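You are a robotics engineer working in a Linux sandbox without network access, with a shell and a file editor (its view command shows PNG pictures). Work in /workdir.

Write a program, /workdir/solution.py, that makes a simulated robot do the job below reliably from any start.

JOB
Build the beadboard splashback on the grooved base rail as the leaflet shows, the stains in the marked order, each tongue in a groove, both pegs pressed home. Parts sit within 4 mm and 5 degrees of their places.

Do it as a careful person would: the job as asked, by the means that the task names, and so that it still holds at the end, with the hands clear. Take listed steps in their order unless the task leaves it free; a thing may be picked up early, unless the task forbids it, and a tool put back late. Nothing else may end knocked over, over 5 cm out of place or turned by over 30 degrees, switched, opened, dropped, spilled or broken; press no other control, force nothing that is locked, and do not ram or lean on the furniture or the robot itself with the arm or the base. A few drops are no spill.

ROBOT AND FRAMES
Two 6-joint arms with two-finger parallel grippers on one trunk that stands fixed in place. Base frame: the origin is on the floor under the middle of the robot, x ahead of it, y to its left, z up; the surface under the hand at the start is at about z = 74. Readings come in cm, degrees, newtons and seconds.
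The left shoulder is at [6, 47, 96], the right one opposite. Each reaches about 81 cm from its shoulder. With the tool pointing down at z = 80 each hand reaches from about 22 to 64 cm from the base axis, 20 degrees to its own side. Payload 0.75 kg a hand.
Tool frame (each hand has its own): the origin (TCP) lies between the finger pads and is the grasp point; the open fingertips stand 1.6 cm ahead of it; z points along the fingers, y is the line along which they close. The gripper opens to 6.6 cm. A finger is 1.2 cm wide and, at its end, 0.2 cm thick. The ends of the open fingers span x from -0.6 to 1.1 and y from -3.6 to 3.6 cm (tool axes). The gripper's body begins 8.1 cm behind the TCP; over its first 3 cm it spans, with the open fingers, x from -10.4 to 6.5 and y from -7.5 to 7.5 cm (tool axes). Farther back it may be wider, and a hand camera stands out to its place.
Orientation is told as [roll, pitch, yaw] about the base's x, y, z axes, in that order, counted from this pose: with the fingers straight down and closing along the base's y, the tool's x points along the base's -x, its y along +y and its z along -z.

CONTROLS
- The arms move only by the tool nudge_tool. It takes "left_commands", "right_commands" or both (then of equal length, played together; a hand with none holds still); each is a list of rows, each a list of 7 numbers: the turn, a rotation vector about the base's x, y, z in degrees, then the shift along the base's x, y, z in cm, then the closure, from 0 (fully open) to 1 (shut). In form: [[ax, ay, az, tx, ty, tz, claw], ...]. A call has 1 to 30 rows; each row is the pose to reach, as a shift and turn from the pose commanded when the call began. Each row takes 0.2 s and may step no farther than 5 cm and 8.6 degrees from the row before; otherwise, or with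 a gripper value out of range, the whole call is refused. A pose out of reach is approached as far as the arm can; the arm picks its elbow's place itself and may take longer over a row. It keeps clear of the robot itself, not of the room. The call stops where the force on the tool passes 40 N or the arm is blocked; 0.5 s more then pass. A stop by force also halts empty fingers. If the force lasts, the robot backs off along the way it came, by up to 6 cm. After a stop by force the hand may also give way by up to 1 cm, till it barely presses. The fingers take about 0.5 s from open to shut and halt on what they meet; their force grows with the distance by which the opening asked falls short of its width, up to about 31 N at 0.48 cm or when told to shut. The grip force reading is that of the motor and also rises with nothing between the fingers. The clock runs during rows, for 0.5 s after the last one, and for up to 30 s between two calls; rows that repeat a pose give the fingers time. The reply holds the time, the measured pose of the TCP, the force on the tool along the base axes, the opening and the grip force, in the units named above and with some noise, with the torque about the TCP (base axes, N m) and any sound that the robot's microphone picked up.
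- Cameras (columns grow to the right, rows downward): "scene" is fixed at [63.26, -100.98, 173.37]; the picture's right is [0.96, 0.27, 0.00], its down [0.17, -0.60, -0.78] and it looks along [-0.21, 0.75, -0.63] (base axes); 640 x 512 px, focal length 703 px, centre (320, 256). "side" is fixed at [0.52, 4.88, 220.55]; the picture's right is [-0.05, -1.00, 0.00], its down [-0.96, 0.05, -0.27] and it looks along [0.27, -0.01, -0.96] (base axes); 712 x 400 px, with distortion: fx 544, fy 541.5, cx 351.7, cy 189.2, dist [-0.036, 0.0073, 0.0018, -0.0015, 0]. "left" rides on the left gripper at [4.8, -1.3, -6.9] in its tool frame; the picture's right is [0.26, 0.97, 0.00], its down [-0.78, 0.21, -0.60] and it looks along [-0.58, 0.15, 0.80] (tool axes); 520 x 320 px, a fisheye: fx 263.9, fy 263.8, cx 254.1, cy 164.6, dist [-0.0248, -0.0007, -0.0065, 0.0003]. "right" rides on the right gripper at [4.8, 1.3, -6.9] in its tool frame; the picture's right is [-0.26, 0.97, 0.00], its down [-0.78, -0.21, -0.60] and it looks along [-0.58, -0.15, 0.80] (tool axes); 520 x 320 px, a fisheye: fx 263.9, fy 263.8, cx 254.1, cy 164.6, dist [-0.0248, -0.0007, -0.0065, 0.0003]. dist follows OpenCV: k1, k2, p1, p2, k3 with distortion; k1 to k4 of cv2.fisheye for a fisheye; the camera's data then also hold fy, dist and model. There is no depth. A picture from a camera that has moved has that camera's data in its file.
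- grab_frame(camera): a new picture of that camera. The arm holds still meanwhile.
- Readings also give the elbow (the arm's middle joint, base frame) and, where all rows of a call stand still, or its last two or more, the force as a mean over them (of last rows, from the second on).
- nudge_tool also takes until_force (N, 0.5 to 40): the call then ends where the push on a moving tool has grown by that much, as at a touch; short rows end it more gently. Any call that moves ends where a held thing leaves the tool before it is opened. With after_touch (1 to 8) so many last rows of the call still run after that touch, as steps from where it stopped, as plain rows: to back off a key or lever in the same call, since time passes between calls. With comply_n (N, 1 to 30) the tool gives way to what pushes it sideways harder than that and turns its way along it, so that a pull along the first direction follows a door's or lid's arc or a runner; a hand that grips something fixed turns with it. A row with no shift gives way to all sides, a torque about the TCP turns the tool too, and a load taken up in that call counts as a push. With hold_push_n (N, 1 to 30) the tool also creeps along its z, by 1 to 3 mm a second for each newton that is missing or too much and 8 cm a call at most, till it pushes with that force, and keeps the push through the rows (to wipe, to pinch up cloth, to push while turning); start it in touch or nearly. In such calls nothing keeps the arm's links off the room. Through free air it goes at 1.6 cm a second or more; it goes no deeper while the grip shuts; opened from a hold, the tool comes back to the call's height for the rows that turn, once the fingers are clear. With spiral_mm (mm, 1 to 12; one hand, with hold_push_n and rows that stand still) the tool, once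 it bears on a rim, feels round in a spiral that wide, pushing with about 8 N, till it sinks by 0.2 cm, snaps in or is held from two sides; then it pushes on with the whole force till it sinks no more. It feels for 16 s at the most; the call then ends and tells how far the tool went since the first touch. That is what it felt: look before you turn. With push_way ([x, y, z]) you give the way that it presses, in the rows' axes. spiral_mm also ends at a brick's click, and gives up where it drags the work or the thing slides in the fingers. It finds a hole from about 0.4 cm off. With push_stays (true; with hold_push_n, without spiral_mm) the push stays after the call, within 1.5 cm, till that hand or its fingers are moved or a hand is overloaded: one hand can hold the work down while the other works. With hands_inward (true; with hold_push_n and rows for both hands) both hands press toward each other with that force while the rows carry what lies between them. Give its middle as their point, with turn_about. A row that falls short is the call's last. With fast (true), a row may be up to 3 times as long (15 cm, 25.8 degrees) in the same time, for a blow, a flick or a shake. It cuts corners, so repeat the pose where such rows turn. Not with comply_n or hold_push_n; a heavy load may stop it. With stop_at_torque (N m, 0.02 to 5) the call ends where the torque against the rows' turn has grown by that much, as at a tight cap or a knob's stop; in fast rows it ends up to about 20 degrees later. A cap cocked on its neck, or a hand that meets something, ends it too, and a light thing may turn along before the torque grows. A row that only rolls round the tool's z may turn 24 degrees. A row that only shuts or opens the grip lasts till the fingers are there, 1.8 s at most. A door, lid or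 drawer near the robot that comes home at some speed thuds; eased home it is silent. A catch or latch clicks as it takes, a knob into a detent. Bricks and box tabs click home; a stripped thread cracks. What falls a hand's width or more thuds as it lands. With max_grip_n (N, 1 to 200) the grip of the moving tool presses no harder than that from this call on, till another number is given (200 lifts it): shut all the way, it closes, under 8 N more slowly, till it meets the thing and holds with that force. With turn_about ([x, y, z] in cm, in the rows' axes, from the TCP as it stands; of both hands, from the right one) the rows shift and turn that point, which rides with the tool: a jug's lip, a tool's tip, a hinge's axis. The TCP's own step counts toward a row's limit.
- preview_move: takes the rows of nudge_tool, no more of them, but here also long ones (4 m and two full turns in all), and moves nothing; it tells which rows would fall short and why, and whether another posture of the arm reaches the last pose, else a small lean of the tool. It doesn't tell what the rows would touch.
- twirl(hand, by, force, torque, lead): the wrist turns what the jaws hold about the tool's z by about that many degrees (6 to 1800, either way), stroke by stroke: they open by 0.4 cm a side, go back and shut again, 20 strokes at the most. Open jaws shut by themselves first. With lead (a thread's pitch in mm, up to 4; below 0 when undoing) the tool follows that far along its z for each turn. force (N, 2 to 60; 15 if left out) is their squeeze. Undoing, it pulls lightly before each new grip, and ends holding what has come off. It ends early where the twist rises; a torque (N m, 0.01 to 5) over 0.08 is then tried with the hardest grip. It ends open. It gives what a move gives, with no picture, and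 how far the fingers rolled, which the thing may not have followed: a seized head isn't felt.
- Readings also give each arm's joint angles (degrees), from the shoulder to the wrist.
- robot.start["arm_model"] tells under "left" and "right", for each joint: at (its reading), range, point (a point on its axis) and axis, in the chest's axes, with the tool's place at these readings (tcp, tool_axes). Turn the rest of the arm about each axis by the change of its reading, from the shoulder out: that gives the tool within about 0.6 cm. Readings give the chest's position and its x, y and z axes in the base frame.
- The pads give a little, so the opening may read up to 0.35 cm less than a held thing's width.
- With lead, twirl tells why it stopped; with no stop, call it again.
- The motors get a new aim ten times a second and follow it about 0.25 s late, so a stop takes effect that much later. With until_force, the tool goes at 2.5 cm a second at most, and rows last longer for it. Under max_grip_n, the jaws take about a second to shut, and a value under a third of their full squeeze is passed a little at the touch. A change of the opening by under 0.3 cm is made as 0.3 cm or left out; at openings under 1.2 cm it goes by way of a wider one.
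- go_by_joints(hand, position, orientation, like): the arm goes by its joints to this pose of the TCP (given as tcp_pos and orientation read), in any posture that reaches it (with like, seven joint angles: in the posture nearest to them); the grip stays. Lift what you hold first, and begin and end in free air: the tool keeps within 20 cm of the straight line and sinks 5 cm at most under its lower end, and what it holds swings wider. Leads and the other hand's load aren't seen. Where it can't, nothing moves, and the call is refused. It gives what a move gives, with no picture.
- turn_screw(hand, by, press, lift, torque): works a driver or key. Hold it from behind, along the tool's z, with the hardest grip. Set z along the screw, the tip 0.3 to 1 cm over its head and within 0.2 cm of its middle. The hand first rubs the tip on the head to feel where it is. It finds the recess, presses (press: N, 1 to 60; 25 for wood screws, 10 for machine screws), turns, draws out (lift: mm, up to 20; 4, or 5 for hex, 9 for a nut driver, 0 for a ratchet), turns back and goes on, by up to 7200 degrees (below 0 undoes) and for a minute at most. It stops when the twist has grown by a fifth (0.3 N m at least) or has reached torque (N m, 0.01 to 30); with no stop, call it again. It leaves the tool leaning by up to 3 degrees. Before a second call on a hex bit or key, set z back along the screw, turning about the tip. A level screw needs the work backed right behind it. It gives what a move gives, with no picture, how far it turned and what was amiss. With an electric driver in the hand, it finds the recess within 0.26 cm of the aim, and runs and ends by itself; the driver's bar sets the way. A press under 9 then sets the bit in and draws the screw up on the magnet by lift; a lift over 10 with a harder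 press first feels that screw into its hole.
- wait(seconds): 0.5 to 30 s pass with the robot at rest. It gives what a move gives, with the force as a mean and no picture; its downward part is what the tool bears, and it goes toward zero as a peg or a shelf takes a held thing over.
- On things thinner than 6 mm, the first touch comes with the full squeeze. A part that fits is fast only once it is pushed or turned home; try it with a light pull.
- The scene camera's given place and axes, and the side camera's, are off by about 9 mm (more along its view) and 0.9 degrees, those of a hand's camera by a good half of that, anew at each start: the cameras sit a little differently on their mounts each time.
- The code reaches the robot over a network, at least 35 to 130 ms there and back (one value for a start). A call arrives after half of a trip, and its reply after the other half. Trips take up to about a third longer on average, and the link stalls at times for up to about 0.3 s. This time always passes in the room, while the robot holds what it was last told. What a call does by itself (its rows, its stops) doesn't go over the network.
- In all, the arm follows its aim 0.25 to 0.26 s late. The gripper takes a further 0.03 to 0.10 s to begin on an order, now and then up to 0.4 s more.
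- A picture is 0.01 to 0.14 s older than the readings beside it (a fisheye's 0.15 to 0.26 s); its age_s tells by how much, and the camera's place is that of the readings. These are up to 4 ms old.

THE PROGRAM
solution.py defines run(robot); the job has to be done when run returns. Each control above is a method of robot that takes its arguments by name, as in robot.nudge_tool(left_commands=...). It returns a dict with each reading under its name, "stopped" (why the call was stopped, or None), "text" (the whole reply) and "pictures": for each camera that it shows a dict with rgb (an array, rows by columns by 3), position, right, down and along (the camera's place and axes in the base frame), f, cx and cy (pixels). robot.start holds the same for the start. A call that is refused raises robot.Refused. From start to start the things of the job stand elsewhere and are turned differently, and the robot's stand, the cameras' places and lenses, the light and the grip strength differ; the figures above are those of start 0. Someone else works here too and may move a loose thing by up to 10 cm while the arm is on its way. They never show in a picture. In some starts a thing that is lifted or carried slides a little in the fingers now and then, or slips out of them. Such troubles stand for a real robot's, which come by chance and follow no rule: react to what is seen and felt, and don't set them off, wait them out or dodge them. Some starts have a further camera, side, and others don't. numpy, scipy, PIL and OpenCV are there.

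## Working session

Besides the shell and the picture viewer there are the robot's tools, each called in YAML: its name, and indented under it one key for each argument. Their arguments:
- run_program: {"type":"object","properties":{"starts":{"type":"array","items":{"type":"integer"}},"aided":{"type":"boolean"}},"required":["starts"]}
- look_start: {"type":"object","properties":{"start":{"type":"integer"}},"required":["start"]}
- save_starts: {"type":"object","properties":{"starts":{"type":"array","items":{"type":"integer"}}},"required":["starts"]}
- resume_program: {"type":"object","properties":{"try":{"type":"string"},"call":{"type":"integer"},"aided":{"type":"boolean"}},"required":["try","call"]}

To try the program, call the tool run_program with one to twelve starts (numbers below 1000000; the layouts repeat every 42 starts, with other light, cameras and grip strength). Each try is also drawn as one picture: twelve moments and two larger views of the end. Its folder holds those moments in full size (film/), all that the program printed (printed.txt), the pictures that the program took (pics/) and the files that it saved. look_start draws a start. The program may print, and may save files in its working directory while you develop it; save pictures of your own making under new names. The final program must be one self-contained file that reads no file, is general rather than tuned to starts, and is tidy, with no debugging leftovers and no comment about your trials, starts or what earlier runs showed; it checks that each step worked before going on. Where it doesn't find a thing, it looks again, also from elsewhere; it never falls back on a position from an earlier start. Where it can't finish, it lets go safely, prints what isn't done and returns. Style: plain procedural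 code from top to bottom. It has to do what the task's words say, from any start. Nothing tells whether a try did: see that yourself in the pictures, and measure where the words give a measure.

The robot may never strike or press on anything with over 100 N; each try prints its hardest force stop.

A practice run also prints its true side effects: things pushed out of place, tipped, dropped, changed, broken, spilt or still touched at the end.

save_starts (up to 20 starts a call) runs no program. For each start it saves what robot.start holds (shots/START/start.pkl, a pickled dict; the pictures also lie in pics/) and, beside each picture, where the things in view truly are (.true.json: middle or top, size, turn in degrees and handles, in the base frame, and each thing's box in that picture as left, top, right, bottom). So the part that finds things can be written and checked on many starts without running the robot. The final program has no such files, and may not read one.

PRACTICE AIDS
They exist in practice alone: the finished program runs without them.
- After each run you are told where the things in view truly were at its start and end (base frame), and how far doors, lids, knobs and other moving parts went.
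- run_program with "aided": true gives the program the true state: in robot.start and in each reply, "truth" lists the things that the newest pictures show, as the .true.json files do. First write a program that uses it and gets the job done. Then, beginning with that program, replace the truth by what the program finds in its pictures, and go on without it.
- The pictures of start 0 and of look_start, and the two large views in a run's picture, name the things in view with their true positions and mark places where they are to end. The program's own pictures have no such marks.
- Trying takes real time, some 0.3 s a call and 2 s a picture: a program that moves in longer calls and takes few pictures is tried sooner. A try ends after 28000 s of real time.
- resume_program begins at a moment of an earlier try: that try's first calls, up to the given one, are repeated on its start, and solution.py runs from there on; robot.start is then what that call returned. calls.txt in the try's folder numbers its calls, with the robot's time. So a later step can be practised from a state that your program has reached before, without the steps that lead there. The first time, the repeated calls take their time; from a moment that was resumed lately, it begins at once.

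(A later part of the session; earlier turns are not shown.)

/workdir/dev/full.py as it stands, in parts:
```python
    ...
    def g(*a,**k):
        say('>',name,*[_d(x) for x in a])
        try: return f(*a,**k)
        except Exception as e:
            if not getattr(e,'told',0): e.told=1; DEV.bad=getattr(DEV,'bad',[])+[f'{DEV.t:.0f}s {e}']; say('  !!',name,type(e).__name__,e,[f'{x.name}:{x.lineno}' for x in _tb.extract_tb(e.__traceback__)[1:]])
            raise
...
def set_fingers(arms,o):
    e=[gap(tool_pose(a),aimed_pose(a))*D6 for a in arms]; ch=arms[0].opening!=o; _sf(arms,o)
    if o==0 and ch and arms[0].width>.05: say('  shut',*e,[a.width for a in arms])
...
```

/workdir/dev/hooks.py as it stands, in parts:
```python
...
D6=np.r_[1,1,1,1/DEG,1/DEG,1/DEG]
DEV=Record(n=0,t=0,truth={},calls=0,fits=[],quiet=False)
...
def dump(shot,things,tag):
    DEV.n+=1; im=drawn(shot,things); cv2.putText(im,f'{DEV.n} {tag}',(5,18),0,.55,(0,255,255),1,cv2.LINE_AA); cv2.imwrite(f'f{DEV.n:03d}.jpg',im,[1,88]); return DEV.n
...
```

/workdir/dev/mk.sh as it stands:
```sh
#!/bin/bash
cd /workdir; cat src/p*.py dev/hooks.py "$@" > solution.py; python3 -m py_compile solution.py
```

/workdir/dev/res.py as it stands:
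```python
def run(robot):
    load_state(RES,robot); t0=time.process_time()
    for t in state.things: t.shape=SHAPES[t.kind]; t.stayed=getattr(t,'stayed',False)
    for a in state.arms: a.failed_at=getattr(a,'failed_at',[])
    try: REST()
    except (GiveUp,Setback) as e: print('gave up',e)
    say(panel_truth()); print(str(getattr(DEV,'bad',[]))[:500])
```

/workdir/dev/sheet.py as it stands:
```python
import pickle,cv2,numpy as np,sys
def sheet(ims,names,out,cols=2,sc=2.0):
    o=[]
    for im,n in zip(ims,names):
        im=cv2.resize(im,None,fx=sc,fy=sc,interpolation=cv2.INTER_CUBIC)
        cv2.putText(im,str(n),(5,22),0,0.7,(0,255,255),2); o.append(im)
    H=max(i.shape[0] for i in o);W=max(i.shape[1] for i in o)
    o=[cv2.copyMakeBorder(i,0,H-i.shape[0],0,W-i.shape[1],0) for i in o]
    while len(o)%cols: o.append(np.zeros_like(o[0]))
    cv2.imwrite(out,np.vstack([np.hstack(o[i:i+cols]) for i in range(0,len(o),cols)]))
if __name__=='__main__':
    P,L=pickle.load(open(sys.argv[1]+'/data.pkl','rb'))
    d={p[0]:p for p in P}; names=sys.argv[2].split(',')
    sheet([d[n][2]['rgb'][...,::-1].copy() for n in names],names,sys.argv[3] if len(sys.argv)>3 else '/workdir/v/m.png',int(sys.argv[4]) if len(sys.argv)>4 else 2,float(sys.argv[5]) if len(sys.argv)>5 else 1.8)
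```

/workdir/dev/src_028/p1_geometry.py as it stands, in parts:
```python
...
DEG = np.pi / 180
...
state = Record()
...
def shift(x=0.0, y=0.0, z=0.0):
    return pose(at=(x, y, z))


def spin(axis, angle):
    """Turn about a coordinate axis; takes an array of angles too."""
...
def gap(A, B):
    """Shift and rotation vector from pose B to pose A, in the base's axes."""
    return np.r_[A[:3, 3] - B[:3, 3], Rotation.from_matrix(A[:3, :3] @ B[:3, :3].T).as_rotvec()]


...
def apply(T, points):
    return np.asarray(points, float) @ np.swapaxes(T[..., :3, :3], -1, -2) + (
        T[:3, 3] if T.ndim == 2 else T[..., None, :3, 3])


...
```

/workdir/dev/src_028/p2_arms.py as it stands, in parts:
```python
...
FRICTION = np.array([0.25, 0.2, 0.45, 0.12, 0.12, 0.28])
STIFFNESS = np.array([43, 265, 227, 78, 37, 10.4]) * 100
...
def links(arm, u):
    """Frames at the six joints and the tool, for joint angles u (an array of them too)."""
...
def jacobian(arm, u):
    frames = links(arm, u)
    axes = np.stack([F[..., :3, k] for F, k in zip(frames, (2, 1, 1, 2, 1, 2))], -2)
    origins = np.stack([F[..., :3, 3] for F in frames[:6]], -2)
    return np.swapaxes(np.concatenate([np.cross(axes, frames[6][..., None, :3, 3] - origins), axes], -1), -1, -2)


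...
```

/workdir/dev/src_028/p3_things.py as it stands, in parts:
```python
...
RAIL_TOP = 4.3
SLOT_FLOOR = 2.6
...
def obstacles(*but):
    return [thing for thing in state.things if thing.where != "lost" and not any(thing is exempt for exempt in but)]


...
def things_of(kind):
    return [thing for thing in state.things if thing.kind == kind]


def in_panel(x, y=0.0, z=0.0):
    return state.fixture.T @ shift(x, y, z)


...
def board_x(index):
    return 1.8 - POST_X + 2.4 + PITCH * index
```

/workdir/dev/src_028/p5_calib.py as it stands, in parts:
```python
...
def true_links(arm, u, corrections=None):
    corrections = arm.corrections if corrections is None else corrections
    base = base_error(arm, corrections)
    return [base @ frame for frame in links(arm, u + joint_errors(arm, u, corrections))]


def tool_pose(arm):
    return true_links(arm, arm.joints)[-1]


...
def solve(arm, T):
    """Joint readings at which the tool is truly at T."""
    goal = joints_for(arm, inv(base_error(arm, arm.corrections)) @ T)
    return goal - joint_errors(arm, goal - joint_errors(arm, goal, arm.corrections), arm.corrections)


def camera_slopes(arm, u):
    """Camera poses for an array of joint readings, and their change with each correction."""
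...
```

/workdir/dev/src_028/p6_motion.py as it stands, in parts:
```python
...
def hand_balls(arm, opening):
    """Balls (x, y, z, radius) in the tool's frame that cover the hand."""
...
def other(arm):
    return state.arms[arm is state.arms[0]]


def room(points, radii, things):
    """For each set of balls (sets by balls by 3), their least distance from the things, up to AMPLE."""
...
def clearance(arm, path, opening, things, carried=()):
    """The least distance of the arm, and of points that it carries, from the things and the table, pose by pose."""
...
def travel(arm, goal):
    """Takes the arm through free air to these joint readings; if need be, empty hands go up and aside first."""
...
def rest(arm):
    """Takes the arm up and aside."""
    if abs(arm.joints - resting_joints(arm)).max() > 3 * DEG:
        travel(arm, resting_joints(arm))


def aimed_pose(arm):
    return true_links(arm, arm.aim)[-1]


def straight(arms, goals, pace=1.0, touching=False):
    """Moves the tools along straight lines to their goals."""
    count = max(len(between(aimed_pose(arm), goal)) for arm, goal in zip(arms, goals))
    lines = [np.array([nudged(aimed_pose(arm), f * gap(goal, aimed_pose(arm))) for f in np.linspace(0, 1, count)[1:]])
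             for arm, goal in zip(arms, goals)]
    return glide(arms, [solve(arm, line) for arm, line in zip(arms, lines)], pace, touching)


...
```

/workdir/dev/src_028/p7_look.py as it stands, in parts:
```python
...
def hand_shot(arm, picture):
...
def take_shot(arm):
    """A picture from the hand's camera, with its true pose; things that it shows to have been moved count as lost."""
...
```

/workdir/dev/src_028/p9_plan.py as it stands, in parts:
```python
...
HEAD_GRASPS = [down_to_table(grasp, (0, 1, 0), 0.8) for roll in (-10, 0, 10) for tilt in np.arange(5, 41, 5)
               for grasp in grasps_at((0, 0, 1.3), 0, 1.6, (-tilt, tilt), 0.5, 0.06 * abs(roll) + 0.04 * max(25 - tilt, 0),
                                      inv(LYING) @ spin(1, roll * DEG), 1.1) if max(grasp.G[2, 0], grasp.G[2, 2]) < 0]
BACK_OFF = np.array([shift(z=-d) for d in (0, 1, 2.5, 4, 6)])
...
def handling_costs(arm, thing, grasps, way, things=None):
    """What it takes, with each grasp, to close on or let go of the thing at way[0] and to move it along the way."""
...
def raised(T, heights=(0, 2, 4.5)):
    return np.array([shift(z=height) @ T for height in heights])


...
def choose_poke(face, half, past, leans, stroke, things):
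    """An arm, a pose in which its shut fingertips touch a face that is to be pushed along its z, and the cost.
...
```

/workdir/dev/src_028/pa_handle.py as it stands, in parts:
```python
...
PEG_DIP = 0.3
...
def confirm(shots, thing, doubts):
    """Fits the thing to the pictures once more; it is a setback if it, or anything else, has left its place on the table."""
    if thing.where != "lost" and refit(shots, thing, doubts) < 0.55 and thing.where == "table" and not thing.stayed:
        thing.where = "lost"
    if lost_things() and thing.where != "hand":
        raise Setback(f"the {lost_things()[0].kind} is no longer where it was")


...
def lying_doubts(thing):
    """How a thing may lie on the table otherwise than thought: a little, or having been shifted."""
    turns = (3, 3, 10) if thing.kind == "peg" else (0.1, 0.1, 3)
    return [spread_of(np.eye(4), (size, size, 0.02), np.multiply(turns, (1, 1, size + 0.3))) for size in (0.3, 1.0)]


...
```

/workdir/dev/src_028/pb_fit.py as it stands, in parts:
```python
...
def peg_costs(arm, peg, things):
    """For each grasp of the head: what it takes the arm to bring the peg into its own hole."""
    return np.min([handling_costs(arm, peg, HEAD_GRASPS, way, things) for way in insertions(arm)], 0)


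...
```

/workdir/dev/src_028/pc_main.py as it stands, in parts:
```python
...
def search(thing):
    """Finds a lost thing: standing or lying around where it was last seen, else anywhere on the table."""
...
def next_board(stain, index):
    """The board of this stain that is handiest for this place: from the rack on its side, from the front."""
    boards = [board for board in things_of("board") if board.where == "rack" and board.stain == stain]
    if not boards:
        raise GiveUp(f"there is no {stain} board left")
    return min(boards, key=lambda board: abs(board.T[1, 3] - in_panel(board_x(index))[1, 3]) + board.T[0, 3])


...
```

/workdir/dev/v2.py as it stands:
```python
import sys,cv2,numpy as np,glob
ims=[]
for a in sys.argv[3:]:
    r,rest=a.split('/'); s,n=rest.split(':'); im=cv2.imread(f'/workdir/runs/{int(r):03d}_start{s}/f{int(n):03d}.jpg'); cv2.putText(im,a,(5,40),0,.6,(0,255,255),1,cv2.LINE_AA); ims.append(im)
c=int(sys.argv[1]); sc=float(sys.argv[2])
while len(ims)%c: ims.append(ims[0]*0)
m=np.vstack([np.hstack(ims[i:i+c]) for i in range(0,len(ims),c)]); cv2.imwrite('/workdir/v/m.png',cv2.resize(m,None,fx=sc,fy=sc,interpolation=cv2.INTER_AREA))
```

```bash
cd /workdir; grep -h "STOP" runs/028_start*/log.txt | cut -c1-330; grep -n "saved" runs/028_start104/log.txt | tail -3; python3 dev/v2.py 2 1.0 28/104:147 28/92:$(grep -B2 -m1 "did not get" runs/028_start92/log.txt | grep -o "table \[[0-9]*" | grep -o "[0-9]*$" | head -1); grep -B5 -A2 -m1 "did not get" runs/028_start92/log.txt | cut -c1-200
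```

```text
[838s c333] STOP stopped in row 12 (right hand): the force on the tool passed its limit at 45 N (the readings are from after the stop); the commanded pose is now the measured one
[880s c345] STOP stopped in row 12 (right hand): the force on the tool passed its limit at 40 N (the readings are from after the stop); the commanded pose is now the measured one
[960s c376] STOP stopped in row 13 (right hand): the force on the tool passed its limit at 40 N (the readings are from after the stop); the commanded pose is now the measured one
[1049s c412] STOP stopped in row 19 (right hand): the force on the tool passed its limit at 49 N (the readings are from after the stop); the commanded pose is now the measured one
[1470s c599] STOP stopped in row 8 (left hand): the force on the tool passed its limit at 40 N (the readings are from after the stop); the commanded pose is now the measured one
[1502s c612] STOP stopped in row 8 (left hand): the force on the tool passed its limit at 40 N (the readings are from after the stop); the commanded pose is now the measured one
[945s c390] STOP stopped in row 20 (right hand): the force on the tool passed its limit at 40 N (the readings are from after the stop); the commanded pose is now the measured one
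[738s c293] STOP stopped in row 6 (left hand): the held thing left the tool; the commanded pose is now the measured one
280:[1393s c565] saved s18
291:[1456s c593] saved s19
333:[1598s c664] saved s20
[627s c257] > lay_down peg@[-10.7   9.3   0.8] . . .
[643s c259]   peggrasp 15 0 -30
[643s c259] > pick_up left peg@[-10.7   9.3   0.8] .
[649s c262] fit peg table [85] 0.94 L48 [ 0.08 -0.    0.2   4.12 -1.65 -0.03]
[654s c264] TEXT ['left hand out of reach, approached as far as the arm can: row 8 (row 8: joint 2 at its end (1 is at the shoulder); short by 0.5 cm and 0.0 degrees)', "left joints allow a turn about
[654s c264]   !! pick_up Setback the arm did not get where it was sent ['pick_up:1507', 'close_on:1474', 'straight:882', 'glide:2478', 'glide:843', 'send:823']
[654s c264] > recover
[654s c264] > search peg@[-10.6   9.5   0.8]
```

View /workdir/v/m.png

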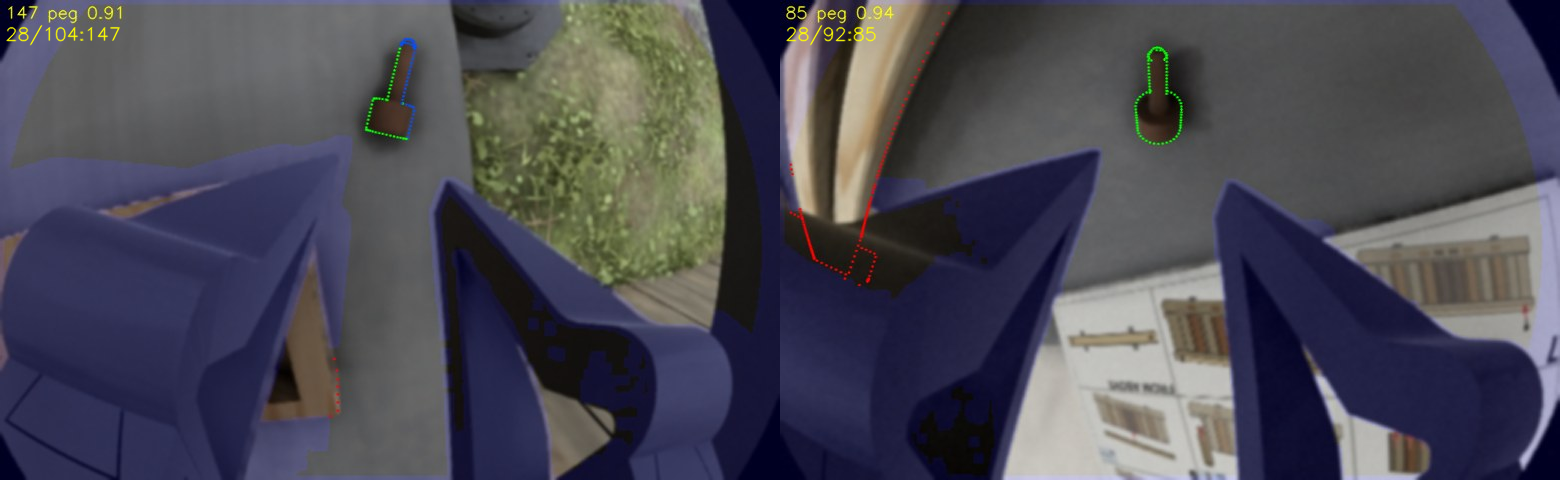

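```bash
cd /workdir; cat dev/common.py | head -40; cat > dev/t49.py <<'EOF'
exec(open('/workdir/dev/common.py').read())
import pickle
for path,k,tilt in (('028_start104/s19',0,25),('028_start93/s20',1,40),('028_start93/s19',0,25),('028_start109/s22',1,40)):
    try: s,n=pickle.load(open(f'/workdir/runs/{path}.pkl','rb'))
    except Exception as e: print(e); continue
    vars(state).update(vars(s)); arm=state.arms[k]; peg=things_of('peg')[k]
    if peg.where!='table': print(path,peg.where); continue
    c=peg_costs(arm,peg,obstacles(peg))+handling_costs(arm,peg,HEAD_GRASPS,raised(peg.T)); g=HEAD_GRASPS[c.argmin()]
    u=solve(arm,peg.T@g.G); J=jacobian(arm,u); C=J@np.diag(1/STIFFNESS)@J.T
    print(path,np.round(np.degrees(np.arcsin(g.G[1,0]))),(u/DEG).round(),'cost',np.sort(c)[:5].round(2),'Czz',C[2,2].round(3),'K',np.linalg.inv(C[:3,:3])[2,2].round(1))
    print('  err',gap(true_links(arm,u)[-1],links(arm,u)[-1])[:3].round(2), [(t.kind,clearance(arm,u[None],g.opening,[t]).round(2)) for t in obstacles(peg) if clearance(arm,u[None],g.opening,[t])<3][:2])
    B=hand_balls(arm,g.opening); P=apply(peg.T@g.G,B[:,:3]); print('  room',[(t.kind,room(P[None],B[:,3],[t]).round(2)) for t in obstacles(peg) if room(P[None],B[:,3],[t])<3])
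    pz,sl=camera_slopes(arm,u[None]); print('  sd',np.sqrt(np.diag(sl[0]@arm.covariance@sl[0].T))*np.r_[1,1,1,57,57,57])
EOF
python3 dev/t49.py
```

```text
import pickle,json,time,sys,glob
sys.path.insert(0,'/workdir/dev')
from sheet import sheet
for f in sorted(glob.glob('/workdir/src/p*.py')): exec(compile(open(f).read(),f,'exec'))
np.set_printoptions(precision=2,suppress=True,linewidth=200)
D6=np.r_[1,1,1,1/DEG,1/DEG,1/DEG]
def drawn(shot,things,sc=1.5,mask=False):
    im=np.clip(shot.rgb[...,::-1],0,255).astype(np.uint8)
    if mask: im[shot.usable==0,0]=120
    im=cv2.resize(im,None,fx=sc,fy=sc,interpolation=cv2.INTER_CUBIC)
    for t in things:
        P,uv,n,plain,w=outline(shot,t)
        for u,s in zip(uv,plain): cv2.circle(im,tuple(int(x) for x in ((u+.5)*sc-.5)*16),10,(0,255,0) if s else (255,80,0),-1,cv2.LINE_AA,4)
    return im
def truth_pose(x):
    n=x['name']; a=x['yaw']*DEG; c=x['centre']
    if 'board' in n: return 'board',shift(*c)@spin(2,a)
    if 'post' in n: return n,shift(*c)@spin(2,a)@spin(0,np.pi/2)@shift(-.2*(n[0]=='t'))
    if 'cap' in n: return 'cap',shift(*c)@spin(2,a)
    if 'peg' in n: return 'peg',shift(*c)@spin(2,a)@spin(0,np.pi/2)
    return None,None
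def world_from_truth(tr,loose=True):
    b=np.array([x['centre'] for x in tr if 'board' in x['name']]); dx=round(b[:,0].min()-29.8); dy=round(b[:,1].max()-35.5)
    state.things=[]; state.fixture=add_thing('fixture',shift(49.5+dx,-1+dy,74)@spin(2,-np.pi/2),'fixed')
    for x in tr:
        k,T=truth_pose(x)
        if k and (loose or k=='board'): add_thing(k,T,'rack' if k=='board' else 'table').stain=x['name'].split()[0]
    return dx,dy
def truth_of(s): return json.load(open(f'/workdir/shots/{s}/pics/000_side.true.json'))['things']
def fake_world(s):
    st=pickle.load(open(f'/workdir/shots/{s}/start.pkl','rb'))
    state.arms=[make_arm(st,h) for h in('left','right')]
    for a in state.arms:
        begin_calibration(a,st['pictures'][a.name]); a.joints=a.aim=np.array([-8*a.side,-5,85,0,85,0])*DEG
    return world_from_truth(truth_of(s))
def gname(g):
    z=g.G[:3,2]; t=np.degrees(np.arctan2(z[1-g.closing],-z[2])); return f"{'EF'[g.closing]}z{(g.G[2,3]):.0f}t{t:.0f}"

def load_survey(f):
    d=pickle.load(open(f,'rb')); place_fixture(d['fixture']); shots=[]
028_start104/s19 25.0 [ -1.  25. 128. -36.  41. -41.] cost [1.67 1.92 2.35 2.79 2.87] Czz 0.048 K 23.1
  err [-0.92  0.16  0.  ] [('board', array([0.23])), ('board', array([0.23]))]
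  room [('fixture', array([0.18]))]
  sd [0.05 0.03 0.03 0.06 0.08 0.06]
028_start93/s20 40.0 [ 42.  29. 132. 121.  29.  22.] cost [1.77 1.9  2.09 2.19 2.45] Czz 0.116 K 26.6
  err [ 0.83 -0.24 -0.4 ] [('board', array([0.23])), ('board', array([0.23]))]
  room [('fixture', array([2.63]))]
  sd [0.04 0.03 0.03 0.08 0.08 0.12]
028_start93/s19 25.0 [-46.  30. 115.  32.  47.  49.] cost [1.37 1.37 1.39 1.4  1.77] Czz 0.065 K 17.5
  err [ 2.54 -1.65 -0.21] [('board', array([0.26])), ('board', array([0.26]))]
  room []
  sd [0.03 0.03 0.03 0.06 0.06 0.06]
[Errno 2] No such file or directory: '/workdir/runs/028_start109/s22.pkl'
```

```bash
cd /workdir; cat > dev/x.py <<'EOF'
RES='/workdir/runs/028_start93/s20.pkl'
def peek(arm,peg,tag):
    DEV.tr=[]; r=state.robot.grab_frame(camera=arm.name); tr=[x for x in DEV.tr if 'peg' in x['name']]
    c=vars(arm).copy(); arm.sightings=list(arm.sightings); s=hand_shot(arm,r['pictures'][arm.name]); n=dump(s,[peg],tag); vars(arm).update(c)
    print(tag,n,[(x['centre'],x['yaw'],x['tilt']) for x in tr],'w',arm.width,'err',gap(tool_pose(arm),aimed_pose(arm))*D6,'F',arm.wrench[:3])
def REST():
    arm=state.arms[1]; peg=things_of('peg')[1]
    c=peg_costs(arm,peg,obstacles(peg))+handling_costs(arm,peg,HEAD_GRASPS,raised(peg.T)); g=HEAD_GRASPS[c.argmin()]
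    rest(other(arm))
    set_fingers([arm],min(arm.opening,g.opening)); travel(arm,solve(arm,peg.T@g.G@BACK_OFF[-1])); set_fingers([arm],g.opening)
    confirm([take_shot(arm)],peg,lying_doubts(peg)); print('peg',peg.T[:3,3])
    straight([arm],[peg.T@g.G@BACK_OFF[-2]],1.5); peek(arm,peg,'4cm')
    straight([arm],[peg.T@g.G@shift(z=-1.5)],.7); peek(arm,peg,'1.5cm')
    straight([arm],[shift(z=-PEG_DIP)@peg.T@g.G],.7); peek(arm,peg,'down')
    set_fingers([arm],0); peek(arm,peg,'shut')
EOF
dev/mk.sh dev/full.py dev/res.py dev/x.py
```

```text
(no output)
```

resume_program:
  try: "028_start93"
  call: 536
  aided: true

```text
start 93: the program ran to its end; ended at 1345 s after 13 calls; force stops 1, the hardest at 40 N; side effects: bead peg l on the floor; picture: runs/029_start93/film.png
truly, at the start (base frame, cm): bare pine board middle [51.6, 38.1, 82.5], turned -90.0 degrees; honey pine board middle [34.8, -30.5, 82.5], turned -90.0 degrees; bare pine board middle [57.2, -30.5, 82.5], turned -90.0 degrees; honey pine board middle [34.8, 40.5, 82.5], turned -90.0 degrees; walnut pine board middle [46.0, 40.5, 82.5], turned -90.0 degrees; walnut pine board middle [51.6, -32.9, 82.5], turned -90.0 degrees; honey pine board middle [40.4, -32.9, 82.5], turned -90.0 degrees; bare pine board middle [40.4, 38.1, 82.5], turned -90.0 degrees; honey pine board middle [57.2, 40.5, 82.5], turned -90.0 degrees; bare pine board middle [46.0, -30.5, 82.5], turned -90.0 degrees; tongued post middle [30.2, 22.2, 75.3], turned 179.0 degrees; grooved post middle [33.1, -11.7, 75.3], turned 0.0 degrees; cap rail middle [40.2, -0.3, 75.1], turned -93.0 degrees; locking peg middle [28.5, -11.6, 74.8], turned -171.0 degrees; locking peg middle [48.1, 3.7, 74.8],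 turned 73.0 degrees
truly, at the end (base frame, cm): bare pine board middle [54.5, 14.9, 84.6], turned -90.0 degrees; honey pine board middle [54.5, 10.5, 84.6], turned -90.0 degrees; bare pine board middle [54.5, -15.9, 84.6], turned -90.0 degrees; honey pine board middle [54.5, 19.3, 84.6], turned -90.0 degrees; walnut pine board middle [54.5, 6.1, 84.6], turned -90.0 degrees; walnut pine board middle [54.5, 1.7, 84.6], turned -90.0 degrees; honey pine board middle [54.5, -2.7, 84.6], turned -90.0 degrees; bare pine board middle [54.5, 23.7, 84.6], turned -90.0 degrees; honey pine board middle [54.5, -11.5, 84.6], turned -90.0 degrees; bare pine board middle [54.5, -7.1, 84.6], turned -90.0 degrees; tongued post middle [54.5, 27.8, 83.8], turned -90.0 degrees; grooved post middle [54.5, -19.9, 83.8], turned -91.0 degrees; cap rail middle [54.5, 4.0, 92.7], turned -90.0 degrees; locking peg middle [-19.8, -32.5, 0.8], turned -77.0 degrees; locking peg middle [54.5, 28.0, 93.1], turned 114.0 degrees
peg [ 30.78 -12.3   74.8 ]
4cm 2 [([23.1, -22.2, 46.5], 90.0, 90), ([54.5, 28.0, 93.1], 114.0, 0)] w 2.67 err [ 0.01 -0.08 -0.   -0.24  0.08 -0.28] F [-3.2 -4.1  4.6]
1.5cm 3 [([-19.8, -32.5, 0.8], -77.0, 92), ([54.5, 28.0, 93.1], 114.0, 0)] w 2.67 err [ 0.04 -0.04 -0.05 -0.11  0.05 -0.2 ] F [-3.  -4.3  4.4]
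down 4 [([-19.8, -32.5, 0.8], -77.0, 92), ([54.5, 28.0, 93.1], 114.0, 0)] w 2.62 err [ 0.12 -0.12  0.36  0.44 -0.14 -0.26] F [ -8.  -13.9  18. ]
shut 5 [([-19.8, -32.5, 0.8], -77.0, 92), ([54.5, 28.0, 93.1], 114.0, 0)] w 0.4 err [0. 0. 0. 0. 0. 0.] F [ 0.5  0.3 -0.2]
[]
```

```bash
cd /workdir; cat runs/029_start93/calls.txt | tail -14; cat runs/029_start93/log.txt | cut -c1-200; python3 dev/v2.py 2 0.8 29/93:1 29/93:2
```

```text
536 1324.3 s grab_frame
537 1330.5 s nudge_tool
538 1331.8 s nudge_tool
539 1338.0 s nudge_tool
540 1338.4 s grab_frame
541 1340.2 s nudge_tool
542 1340.3 s grab_frame
543 1342.0 s nudge_tool
544 1342.0 s grab_frame
545 1343.5 s nudge_tool
546 1343.5 s grab_frame
547 1344.5 s nudge_tool
548 1344.6 s grab_frame
549 1344.7 s grab_frame
[1338s c540] fit peg table [1] 0.93 L48 [ 0.02 -0.   -0.05  2.31 -1.09  0.18]
[1344s c547] STOP stopped in row 1 (right hand): the force on the tool passed its limit at 40 N (the readings are from after the stop); the commanded pose is now the measured one
[1344s c547]   shut [ 0.12 -0.12  0.36  0.44 -0.14 -0.26] [0.4]
[1344s c549] wa(-3.1,-2.5,10.6|-90,0) ca(-1.0,-2.5,18.7|-90,0) wa(1.3,-2.4,10.6|-90,0) ho(5.7,-2.4,10.6|-90,0) ba(10.1,-2.4,10.6|-90,0) ho(14.5,-2.3,10.6|-90,0) ba(18.9,-2.3,10.6|-90,0) gr(22.9,-2.2,9
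```

View /workdir/v/m.png

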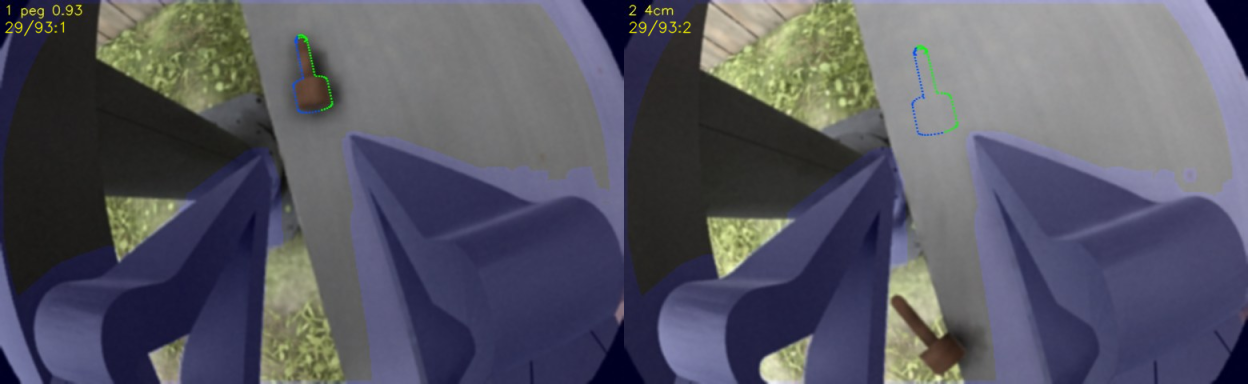

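```bash
cd /workdir; awk '/^\[6[2-9][0-9]s|^\[[7-9][0-9][0-9]s|^\[10[0-6][0-9]s/' runs/028_start104/log.txt | grep -v "fit board hand\|fit board rack\|shut\|saved\|tight" | cut -c1-150 | sed 's/the force on the tool passed its limit//' | head -90
```

```text
[620s c257]   follow True [-0.02  0.15  0.26 -0.09 -0.33 -0.13] [-7.  -8.7  6.1]
[623s c260] > push_board board/walnut@[12.8 -0.  10.6] . 2.4 0.5
[648s c266]   come_up right 0.21 [-6.3 -8.6  5.8]
[656s c270] fit board panel [65] 1.00 L83 [-0.18 -0.03  0.07  0.15  0.11 -0.02]
[656s c270] inspect board [4.83 0.07 0.19]
[656s c270] > push_board board/walnut@[ 2.7 -0.  10.7] . 2.8 0.8
[678s c275]   come_up left 0.65 [ 6.6 -9.4 -5.3]
[684s c276]   rub 0.6266885677494843 9.612172172620234
[691s c280] fit board panel [66] 0.98 L91 [ 0.47  0.05  0.05 -0.34 -0.11  0.  ]
[691s c280] inspect board [0.47 0.05 0.35]
[691s c280] > push_board board/walnut@[-1.6  0.  10.7] . 3.2 0.4
[698s c283]   come_up left 0.03 [ 7.6 -9.6 -6.1]
[704s c284]   rub 1.3184867616447244 9.305054822839365
[711s c288] fit board panel [67] 0.96 L92 [ 0.48  0.04  0.06 -0.31 -0.1   0.  ]
[711s c288] inspect board [0.49 0.06 0.33]
[711s c288]   !! set_board Setback a board does not go onto the tongue ['set_board:1748']
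[711s c288] > recover
[723s c290] > set_board board/walnut@[-1.6  0.  10.7] 4
[723s c290] > push_board board/walnut@[-1.6  0.  10.7] . 2.4 0.5
[737s c294]   come_up left 0.03 [ 7.8 -9.3 -6.9]
[743s c295]   rub 0.6434613422150843 11.617250206026714
[749s c299] fit board panel [68] 0.99 L91 [ 0.51  0.03  0.02 -0.21 -0.17  0.  ]
[749s c299] inspect board [0.51 0.02 0.27]
[749s c299] > push_board board/walnut@[-1.6  0.  10.6] . 2.8 0.8
[756s c302]   come_up left 0.13 [ 8.4 -9.5 -6.7]
[762s c303]   rub 1.0046284058611281 9.210139671243692
[769s c307] fit board panel [69] 1.00 L92 [ 0.05 -0.09  0.03  0.55 -0.12  0.  ]
[769s c307] inspect board [0.11 0.03 0.57]
[769s c307] > set_board board/walnut@[36.9 -2.9  8.5] 5
[782s c309] > pick_up right board/walnut@[36.9 -2.9  8.5] .
[812s c325]   follow True [-0.    0.03  0.17  0.18 -0.05 -0.04] [-5.4 -3.7  5.2]
[816s c328] > push_board board/walnut@[17.3  0.  10.6] . 2.4 0.5
[838s c333] STOP stopped in row 12 (right hand):  at 45 N (the readings are from after the stop); the commanded 
[838s c333]   come_up right 9.29 [-8.7 -6.3  6.1]
[840s c334]   !! push_board Setback a board jams in the slot ['push_board:1729']
[840s c334] > recover
[845s c335] > set_board board/walnut@[16.4  0.  10.6] 5
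[845s c335] > push_board board/walnut@[16.4  0.  10.6] . 2.4 0.5
[857s c337]   come_up right 0.15 [-12.7 -11.2   2.6]
[863s c341] fit board panel [74] 0.98 L91 [-0.27 -0.11  0.1   0.57  0.08 -0.05]
[863s c341] inspect board [4.67 0.1  0.58]
[863s c341] > push_board board/walnut@[ 7.  -0.1 10.7] . 2.8 0.8
[877s c344]   come_up right 0.19 [-8.3 -7.5  6.1]
[880s c345] STOP stopped in row 12 (right hand):  at 40 N (the readings are from after the stop); the commanded 
[880s c345]   rub -0.10182750116445541 0.49847312214919604
[891s c349] fit board panel [75] 0.66 L91 [-0.24  0.02  0.1  -0.09  0.1  -0.  ]
[891s c349] fit board panel [76] 0.66 L91 [-0.24  0.12  0.1  -0.87  0.15 -0.01]
[891s c349] inspect board [0.14 0.1  0.13]
[891s c349] > set_board board/honey@[ 36.9 -14.1   8.5] 6
[891s c349] > pick_up right board/honey@[ 36.9 -14.1   8.5] .
[930s c366]   follow True [-0.    0.14  0.28  0.22 -0.11  0.39] [0.5 1.5 3.4]
[933s c369] > push_board board/honey@[12.6  0.2 10.8] . 2.4 0.5
[957s c375]   come_up right 0.20 [-7.7 -8.3  5.2]
[960s c376] STOP stopped in row 13 (right hand):  at 40 N (the readings are from after the stop); the commanded 
[960s c376]   rub -0.7103817637628227 -0.9977086855004711
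[967s c380] fit board panel [85] 0.99 L91 [-0.36 -0.06  0.08  0.35 -0.06 -0.  ]
[967s c380] inspect board [0.36 0.08 0.36]
[967s c380] > push_board board/honey@[ 7.  -0.1 10.7] . 2.8 0.8
[975s c383]   come_up right 0.08 [-10.9  -8.1   3.2]
[981s c384]   rub 0.7312135106140096 15.562323996421533
[990s c388] fit board panel [86] 1.00 L90 [-0.11 -0.05  0.06  0.29 -0.03  0.  ]
[990s c388] inspect board [0.12 0.06 0.29]
[990s c388] > set_board board/bare@[34.5 -8.5  8.5] 7
[990s c388] > pick_up right board/bare@[34.5 -8.5  8.5] .
[1018s c403]   follow True [ 0.03  0.06  0.14 -0.04 -0.06 -0.32] [ 1.5 -0.4  4.5]
[1022s c406] > push_board board/bare@[21.   0.1 10.6] . 2.4 0.5
[1045s c411]   come_up right 0.17 [-7.7 -8.4  3.4]
[1049s c412] STOP stopped in row 19 (right hand):  at 49 N (the readings are from after the stop); the commanded
[1049s c412]   rub -0.44480507332441194 6.183200850490604
[1055s c416] fit board panel [91] 0.98 L91 [-0.1  -0.08  0.12  0.49  0.03 -0.  ]
[1055s c416] inspect board [0.36 0.12 0.49]
[1055s c416] > push_board board/bare@[11.4 -0.1 10.7] . 2.8 0.8
[1068s c420]   come_up right 0.13 [-9.2 -4.5  4.3]
```

```bash
cd /workdir; grep -n "saved" runs/028_start104/log.txt | sed -n 8,16p | tr '\n' ' '; grep -B4 -A3 STOP runs/028_start108/log.txt | cut -c1-120; cat > dev/t50.py <<'EOF'
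exec(open('/workdir/dev/common.py').read())
import pickle
def show(path,index,x0):
    s,n=pickle.load(open(f'/workdir/runs/{path}.pkl','rb')); vars(state).update(vars(s))
    board=next_board(state.marks[index],index); board.T=in_panel(x0,0,10.6); board.where='panel'; goal=in_panel(board_x(index),0,SLOT_FLOOR+8)
    along = goal[:3, 0]; space = max(gap(board.T, goal)[:3] @ along, 0)
    for short in np.arange(0, max(space - 1, 0.1), 2):
        end, run_up = goal @ shift(short), space - short + 1.7
        face = end @ shift(2.4, 0, RAIL_TOP - SLOT_FLOOR - 6.3) @ spin(1, -np.pi / 2)
        pushed = Record(T=end @ shift(-1.0), shape=board.shape)
        arm, T, cost = choose_poke(face, (1.2, 0.25), 0.7, (0, 20, 35, 50, 65, 80, 95), run_up, obstacles(board) + [pushed])
        if np.isfinite(cost):
            R=(inv(state.fixture.T)@T)[:3,:3]
            print(path,index,x0,'short',short,arm.name,f'cost {cost:.2f} z',R[:,2],'y',R[:,1])
            for b in (run_up,0,-2.4):
                u=solve(arm,shift(*b*along)@T); J=jacobian(arm,u); fr=np.abs(np.linalg.inv(J.T)[:3])@(FRICTION*DEG*STIFFNESS); C=J@np.diag(1/STIFFNESS)@J.T
                B=hand_balls(arm,0); P=apply(shift(*b*along)@T,B[:,:3])
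                print('    ',(u/DEG).round(),'fric',fr.round(),'K',(1/(along@C[:3,:3]@along)).round(1),'room',room(P[None],B[:,3],[state.fixture]).round(2),room(P[None],B[:,3],[t for t in obstacles(board) if t.where=='rack']).round(2))
            return
for a in eval(sys.argv[1]): show(*a)
EOF
python3 dev/t50.py "[('028_start104/s11',4,12.8),('028_start104/s11',4,-1.6),('028_start104/s12',5,17.3),('028_start104/s12',5,7),('028_start104/s13',6,12.6),('028_start104/s14',7,21)]"
```

```text
64:[312s c124] saved s08 77:[389s c154] saved s09 90:[456s c183] saved s10 107:[547s c225] saved s11 149:[769s c307] saved s12 174:[891s c349] saved s13 196:[990s c388] saved s14 215:[1083s c425] saved s15 251:[1227s c497] saved s16 [908s c380]   follow True [ 0.04 -0.19  0.16 -0.04 -0.11  0.01] [2.1 0.  3.4]
[908s c381] fit board hand [97] 0.99 L68 [ 0.06  0.12 -0.03  0.71 -0.38  0.92]
[912s c383] > push_board board/walnut@[17.5  0.2 10.6] . 2.4 0.5
[940s c389]   come_up right 0.13 [ -7.8 -10.5   4.6]
[945s c390] STOP stopped in row 20 (right hand): the force on the tool passed its limit at 40 N (the readings are from a
[945s c390]   rub -0.0654504757580757 -9.127509473147546
[952s c394] fit board panel [98] 0.70 L90 [-0.04  0.03  0.02 -0.22 -0.03  0.  ]
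[952s c394] fit board panel [99] 0.68 L91 [-0.04  0.11  0.02 -0.8  -0.03  0.01]
028_start104/s11 4 12.8 short 4.0 right cost 6.00 z [-0.42  0.78 -0.45] y [-0.78 -0.57 -0.25]
     [  39.   50.   85. -152.   21.  137.] fric [10.  9.  4.] K 1.4 room [0.76] [3.]
     [ 49.  66.  50. -83.  19.  71.] fric [17. 19.  5.] K 1.3 room [0.76] [3.]
     [ 50.  72.  38. -67.  22.  54.] fric [23. 27.  6.] K 1.3 room [0.76] [3.]
028_start104/s11 4 -1.6 short 0.0 left cost 2.90 z [ 0.09  0.86 -0.5 ] y [ 0.5  -0.47 -0.73]
     [-48.  57.  67.  86.  36. 127.] fric [11. 13.  4.] K 1.3 room [0.93] [3.]
     [-47.  54.  73.  91.  34. 122.] fric [11. 12.  4.] K 1.3 room [0.93] [3.]
     [-45.  52.  79.  97.  33. 116.] fric [10. 10.  4.] K 1.3 room [0.93] [3.]
028_start104/s12 5 17.3 short 4.0 right cost 5.75 z [-0.17  0.85 -0.49] y [-0.85 -0.38 -0.36]
     [  40.   48.   88. -116.   29.  105.] fric [10.  9.  4.] K 1.4 room [0.75] [0.45]
     [ 50.  64.  53. -77.  35.  66.] fric [14. 17.  4.] K 1.3 room [0.75] [3.]
     [ 52.  70.  41. -69.  38.  57.] fric [19. 24.  5.] K 1.3 room [0.75] [3.]
028_start104/s12 5 7 short 0.0 right cost 5.86 z [-0.42  0.78 -0.45] y [-0.91 -0.37  0.21]
     [  44.   56.   72. -126.   18.  143.] fric [12. 12.  4.] K 1.4 room [0.77] [3.]
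     [ 48.  66.  51. -85.  19. 103.] fric [17. 19.  5.] K 1.3 room [0.77] [3.]
     [ 50.  72.  39. -68.  22.  86.] fric [22. 26.  6.] K 1.3 room [0.77] [3.]
028_start104/s13 6 12.6 short 0.0 right cost 3.58 z [-0.42  0.88 -0.23] y [-0.78 -0.48 -0.39]
     [  40.   55.   87. -158.   41.  138.] fric [9. 8. 5.] K 1.4 room [0.66] [3.]
     [  47.   62.   69. -141.   34.  123.] fric [11. 12.  5.] K 1.4 room [0.66] [3.]
     [  48.   66.   62. -134.   32.  116.] fric [12. 14.  6.] K 1.4 room [0.66] [3.]
028_start104/s14 7 21 short 0.0 right cost 2.74 z [-0.17  0.85 -0.49] y [-0.98 -0.15  0.09]
     [  37.   45.   94. -127.   28.  144.] fric [9. 8. 4.] K 1.4 room [0.77] [3.]
     [ 47.  57.  69. -92.  31. 112.] fric [11. 12.  4.] K 1.3 room [0.77] [3.]
     [ 48.  60.  61. -84.  33. 104.] fric [13. 14.  4.] K 1.3 room [0.77] [3.]
```

```bash
cd /workdir; grep -A1 "left the tool" runs/0*/log.txt runs/0*/printed.txt 2>/dev/null | grep -v "^--" | cut -c1-150 | sed 's/stopped in row//; s/; the commanded.*//' | head -40; python3 - <<'EOF'
import pickle,re,glob,collections
st=pickle.load(open('/workdir/shots/0/start.pkl','rb')); print(st['arm_model']['left']['range'])
W=collections.defaultdict(list)
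for f in glob.glob('/workdir/runs/02[5-8]_*/log.txt'):
    for l in open(f):
        m=re.search(r'shut .*\[([\d.]+)(, [\d.]+)?\]',l)
        if m: W[round(float(m[1])/.6)].append(float(m[1]))
for k in sorted(W): v=sorted(W[k]); print(len(v),v[:4],v[len(v)//2],v[-3:])
EOF
```

```text
runs/021_start3/log.txt:[406s c180] STOP  5 (right hand): the held thing left the tool
runs/021_start3/log.txt-[406s c180]   !! pick_up Setback the board slipped out of the fingers ['pick_up:1440', 'straight:856', 'glide:817', 'send:795'
runs/025_start50/log.txt:[1825s c787] STOP  16 (left hand): the held thing left the tool
runs/025_start50/log.txt-[1825s c787]   !! start_peg Setback the peg slipped out of the fingers ['start_peg:1792', 'carry_to:1542', 'travel:852', 'gli
runs/026_start12/log.txt:[216s c88] STOP  6 (left hand): the held thing left the tool
runs/026_start12/log.txt-[216s c88]   !! hand_over Setback the grooved post slipped out of the fingers ['hand_over:1531', 'travel:856', 'glide:2454', 
runs/026_start3/log.txt:[444s c172] STOP  5 (left hand): the held thing left the tool
runs/026_start3/log.txt-[444s c172]   !! pick_up Setback the grooved post slipped out of the fingers ['pick_up:1491', 'straight:874', 'glide:2454', 'g
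runs/027_start7/log.txt:[934s c573] STOP  15 (right hand): the held thing left the tool
runs/027_start7/log.txt-[934s c573] > recover
runs/028_start92/log.txt:[738s c293] STOP  6 (left hand): the held thing left the tool
runs/028_start92/log.txt-[738s c293]   !! lay_down Setback the peg slipped out of the fingers ['lay_down:1983', 'carry_to:1579', 'travel:864', 'glide:
[[-175.0, 175.0], [-104.0, 70.0], [0.0, 0.0], [2.0, 178.0], [-175.0, 175.0], [-105.0, 126.0], [-175.0, 175.0]]
1 [0.6] 0.6 [0.6]
267 [1.07, 1.07, 1.07, 1.07] 1.1 [1.48, 1.48, 1.48]
4 [1.66, 1.68, 1.74, 1.85] 1.74 [1.68, 1.74, 1.85]
79 [2.49, 2.5, 2.5, 2.51] 2.53 [2.56, 2.56, 2.58]
83 [3.5, 3.5, 3.5, 3.5] 3.55 [3.69, 3.69, 3.71]
35 [3.94, 3.94, 3.95, 3.95] 3.96 [3.97, 3.98, 3.98]
43 [4.72, 4.72, 4.72, 4.73] 4.75 [4.77, 4.77, 4.77]
```

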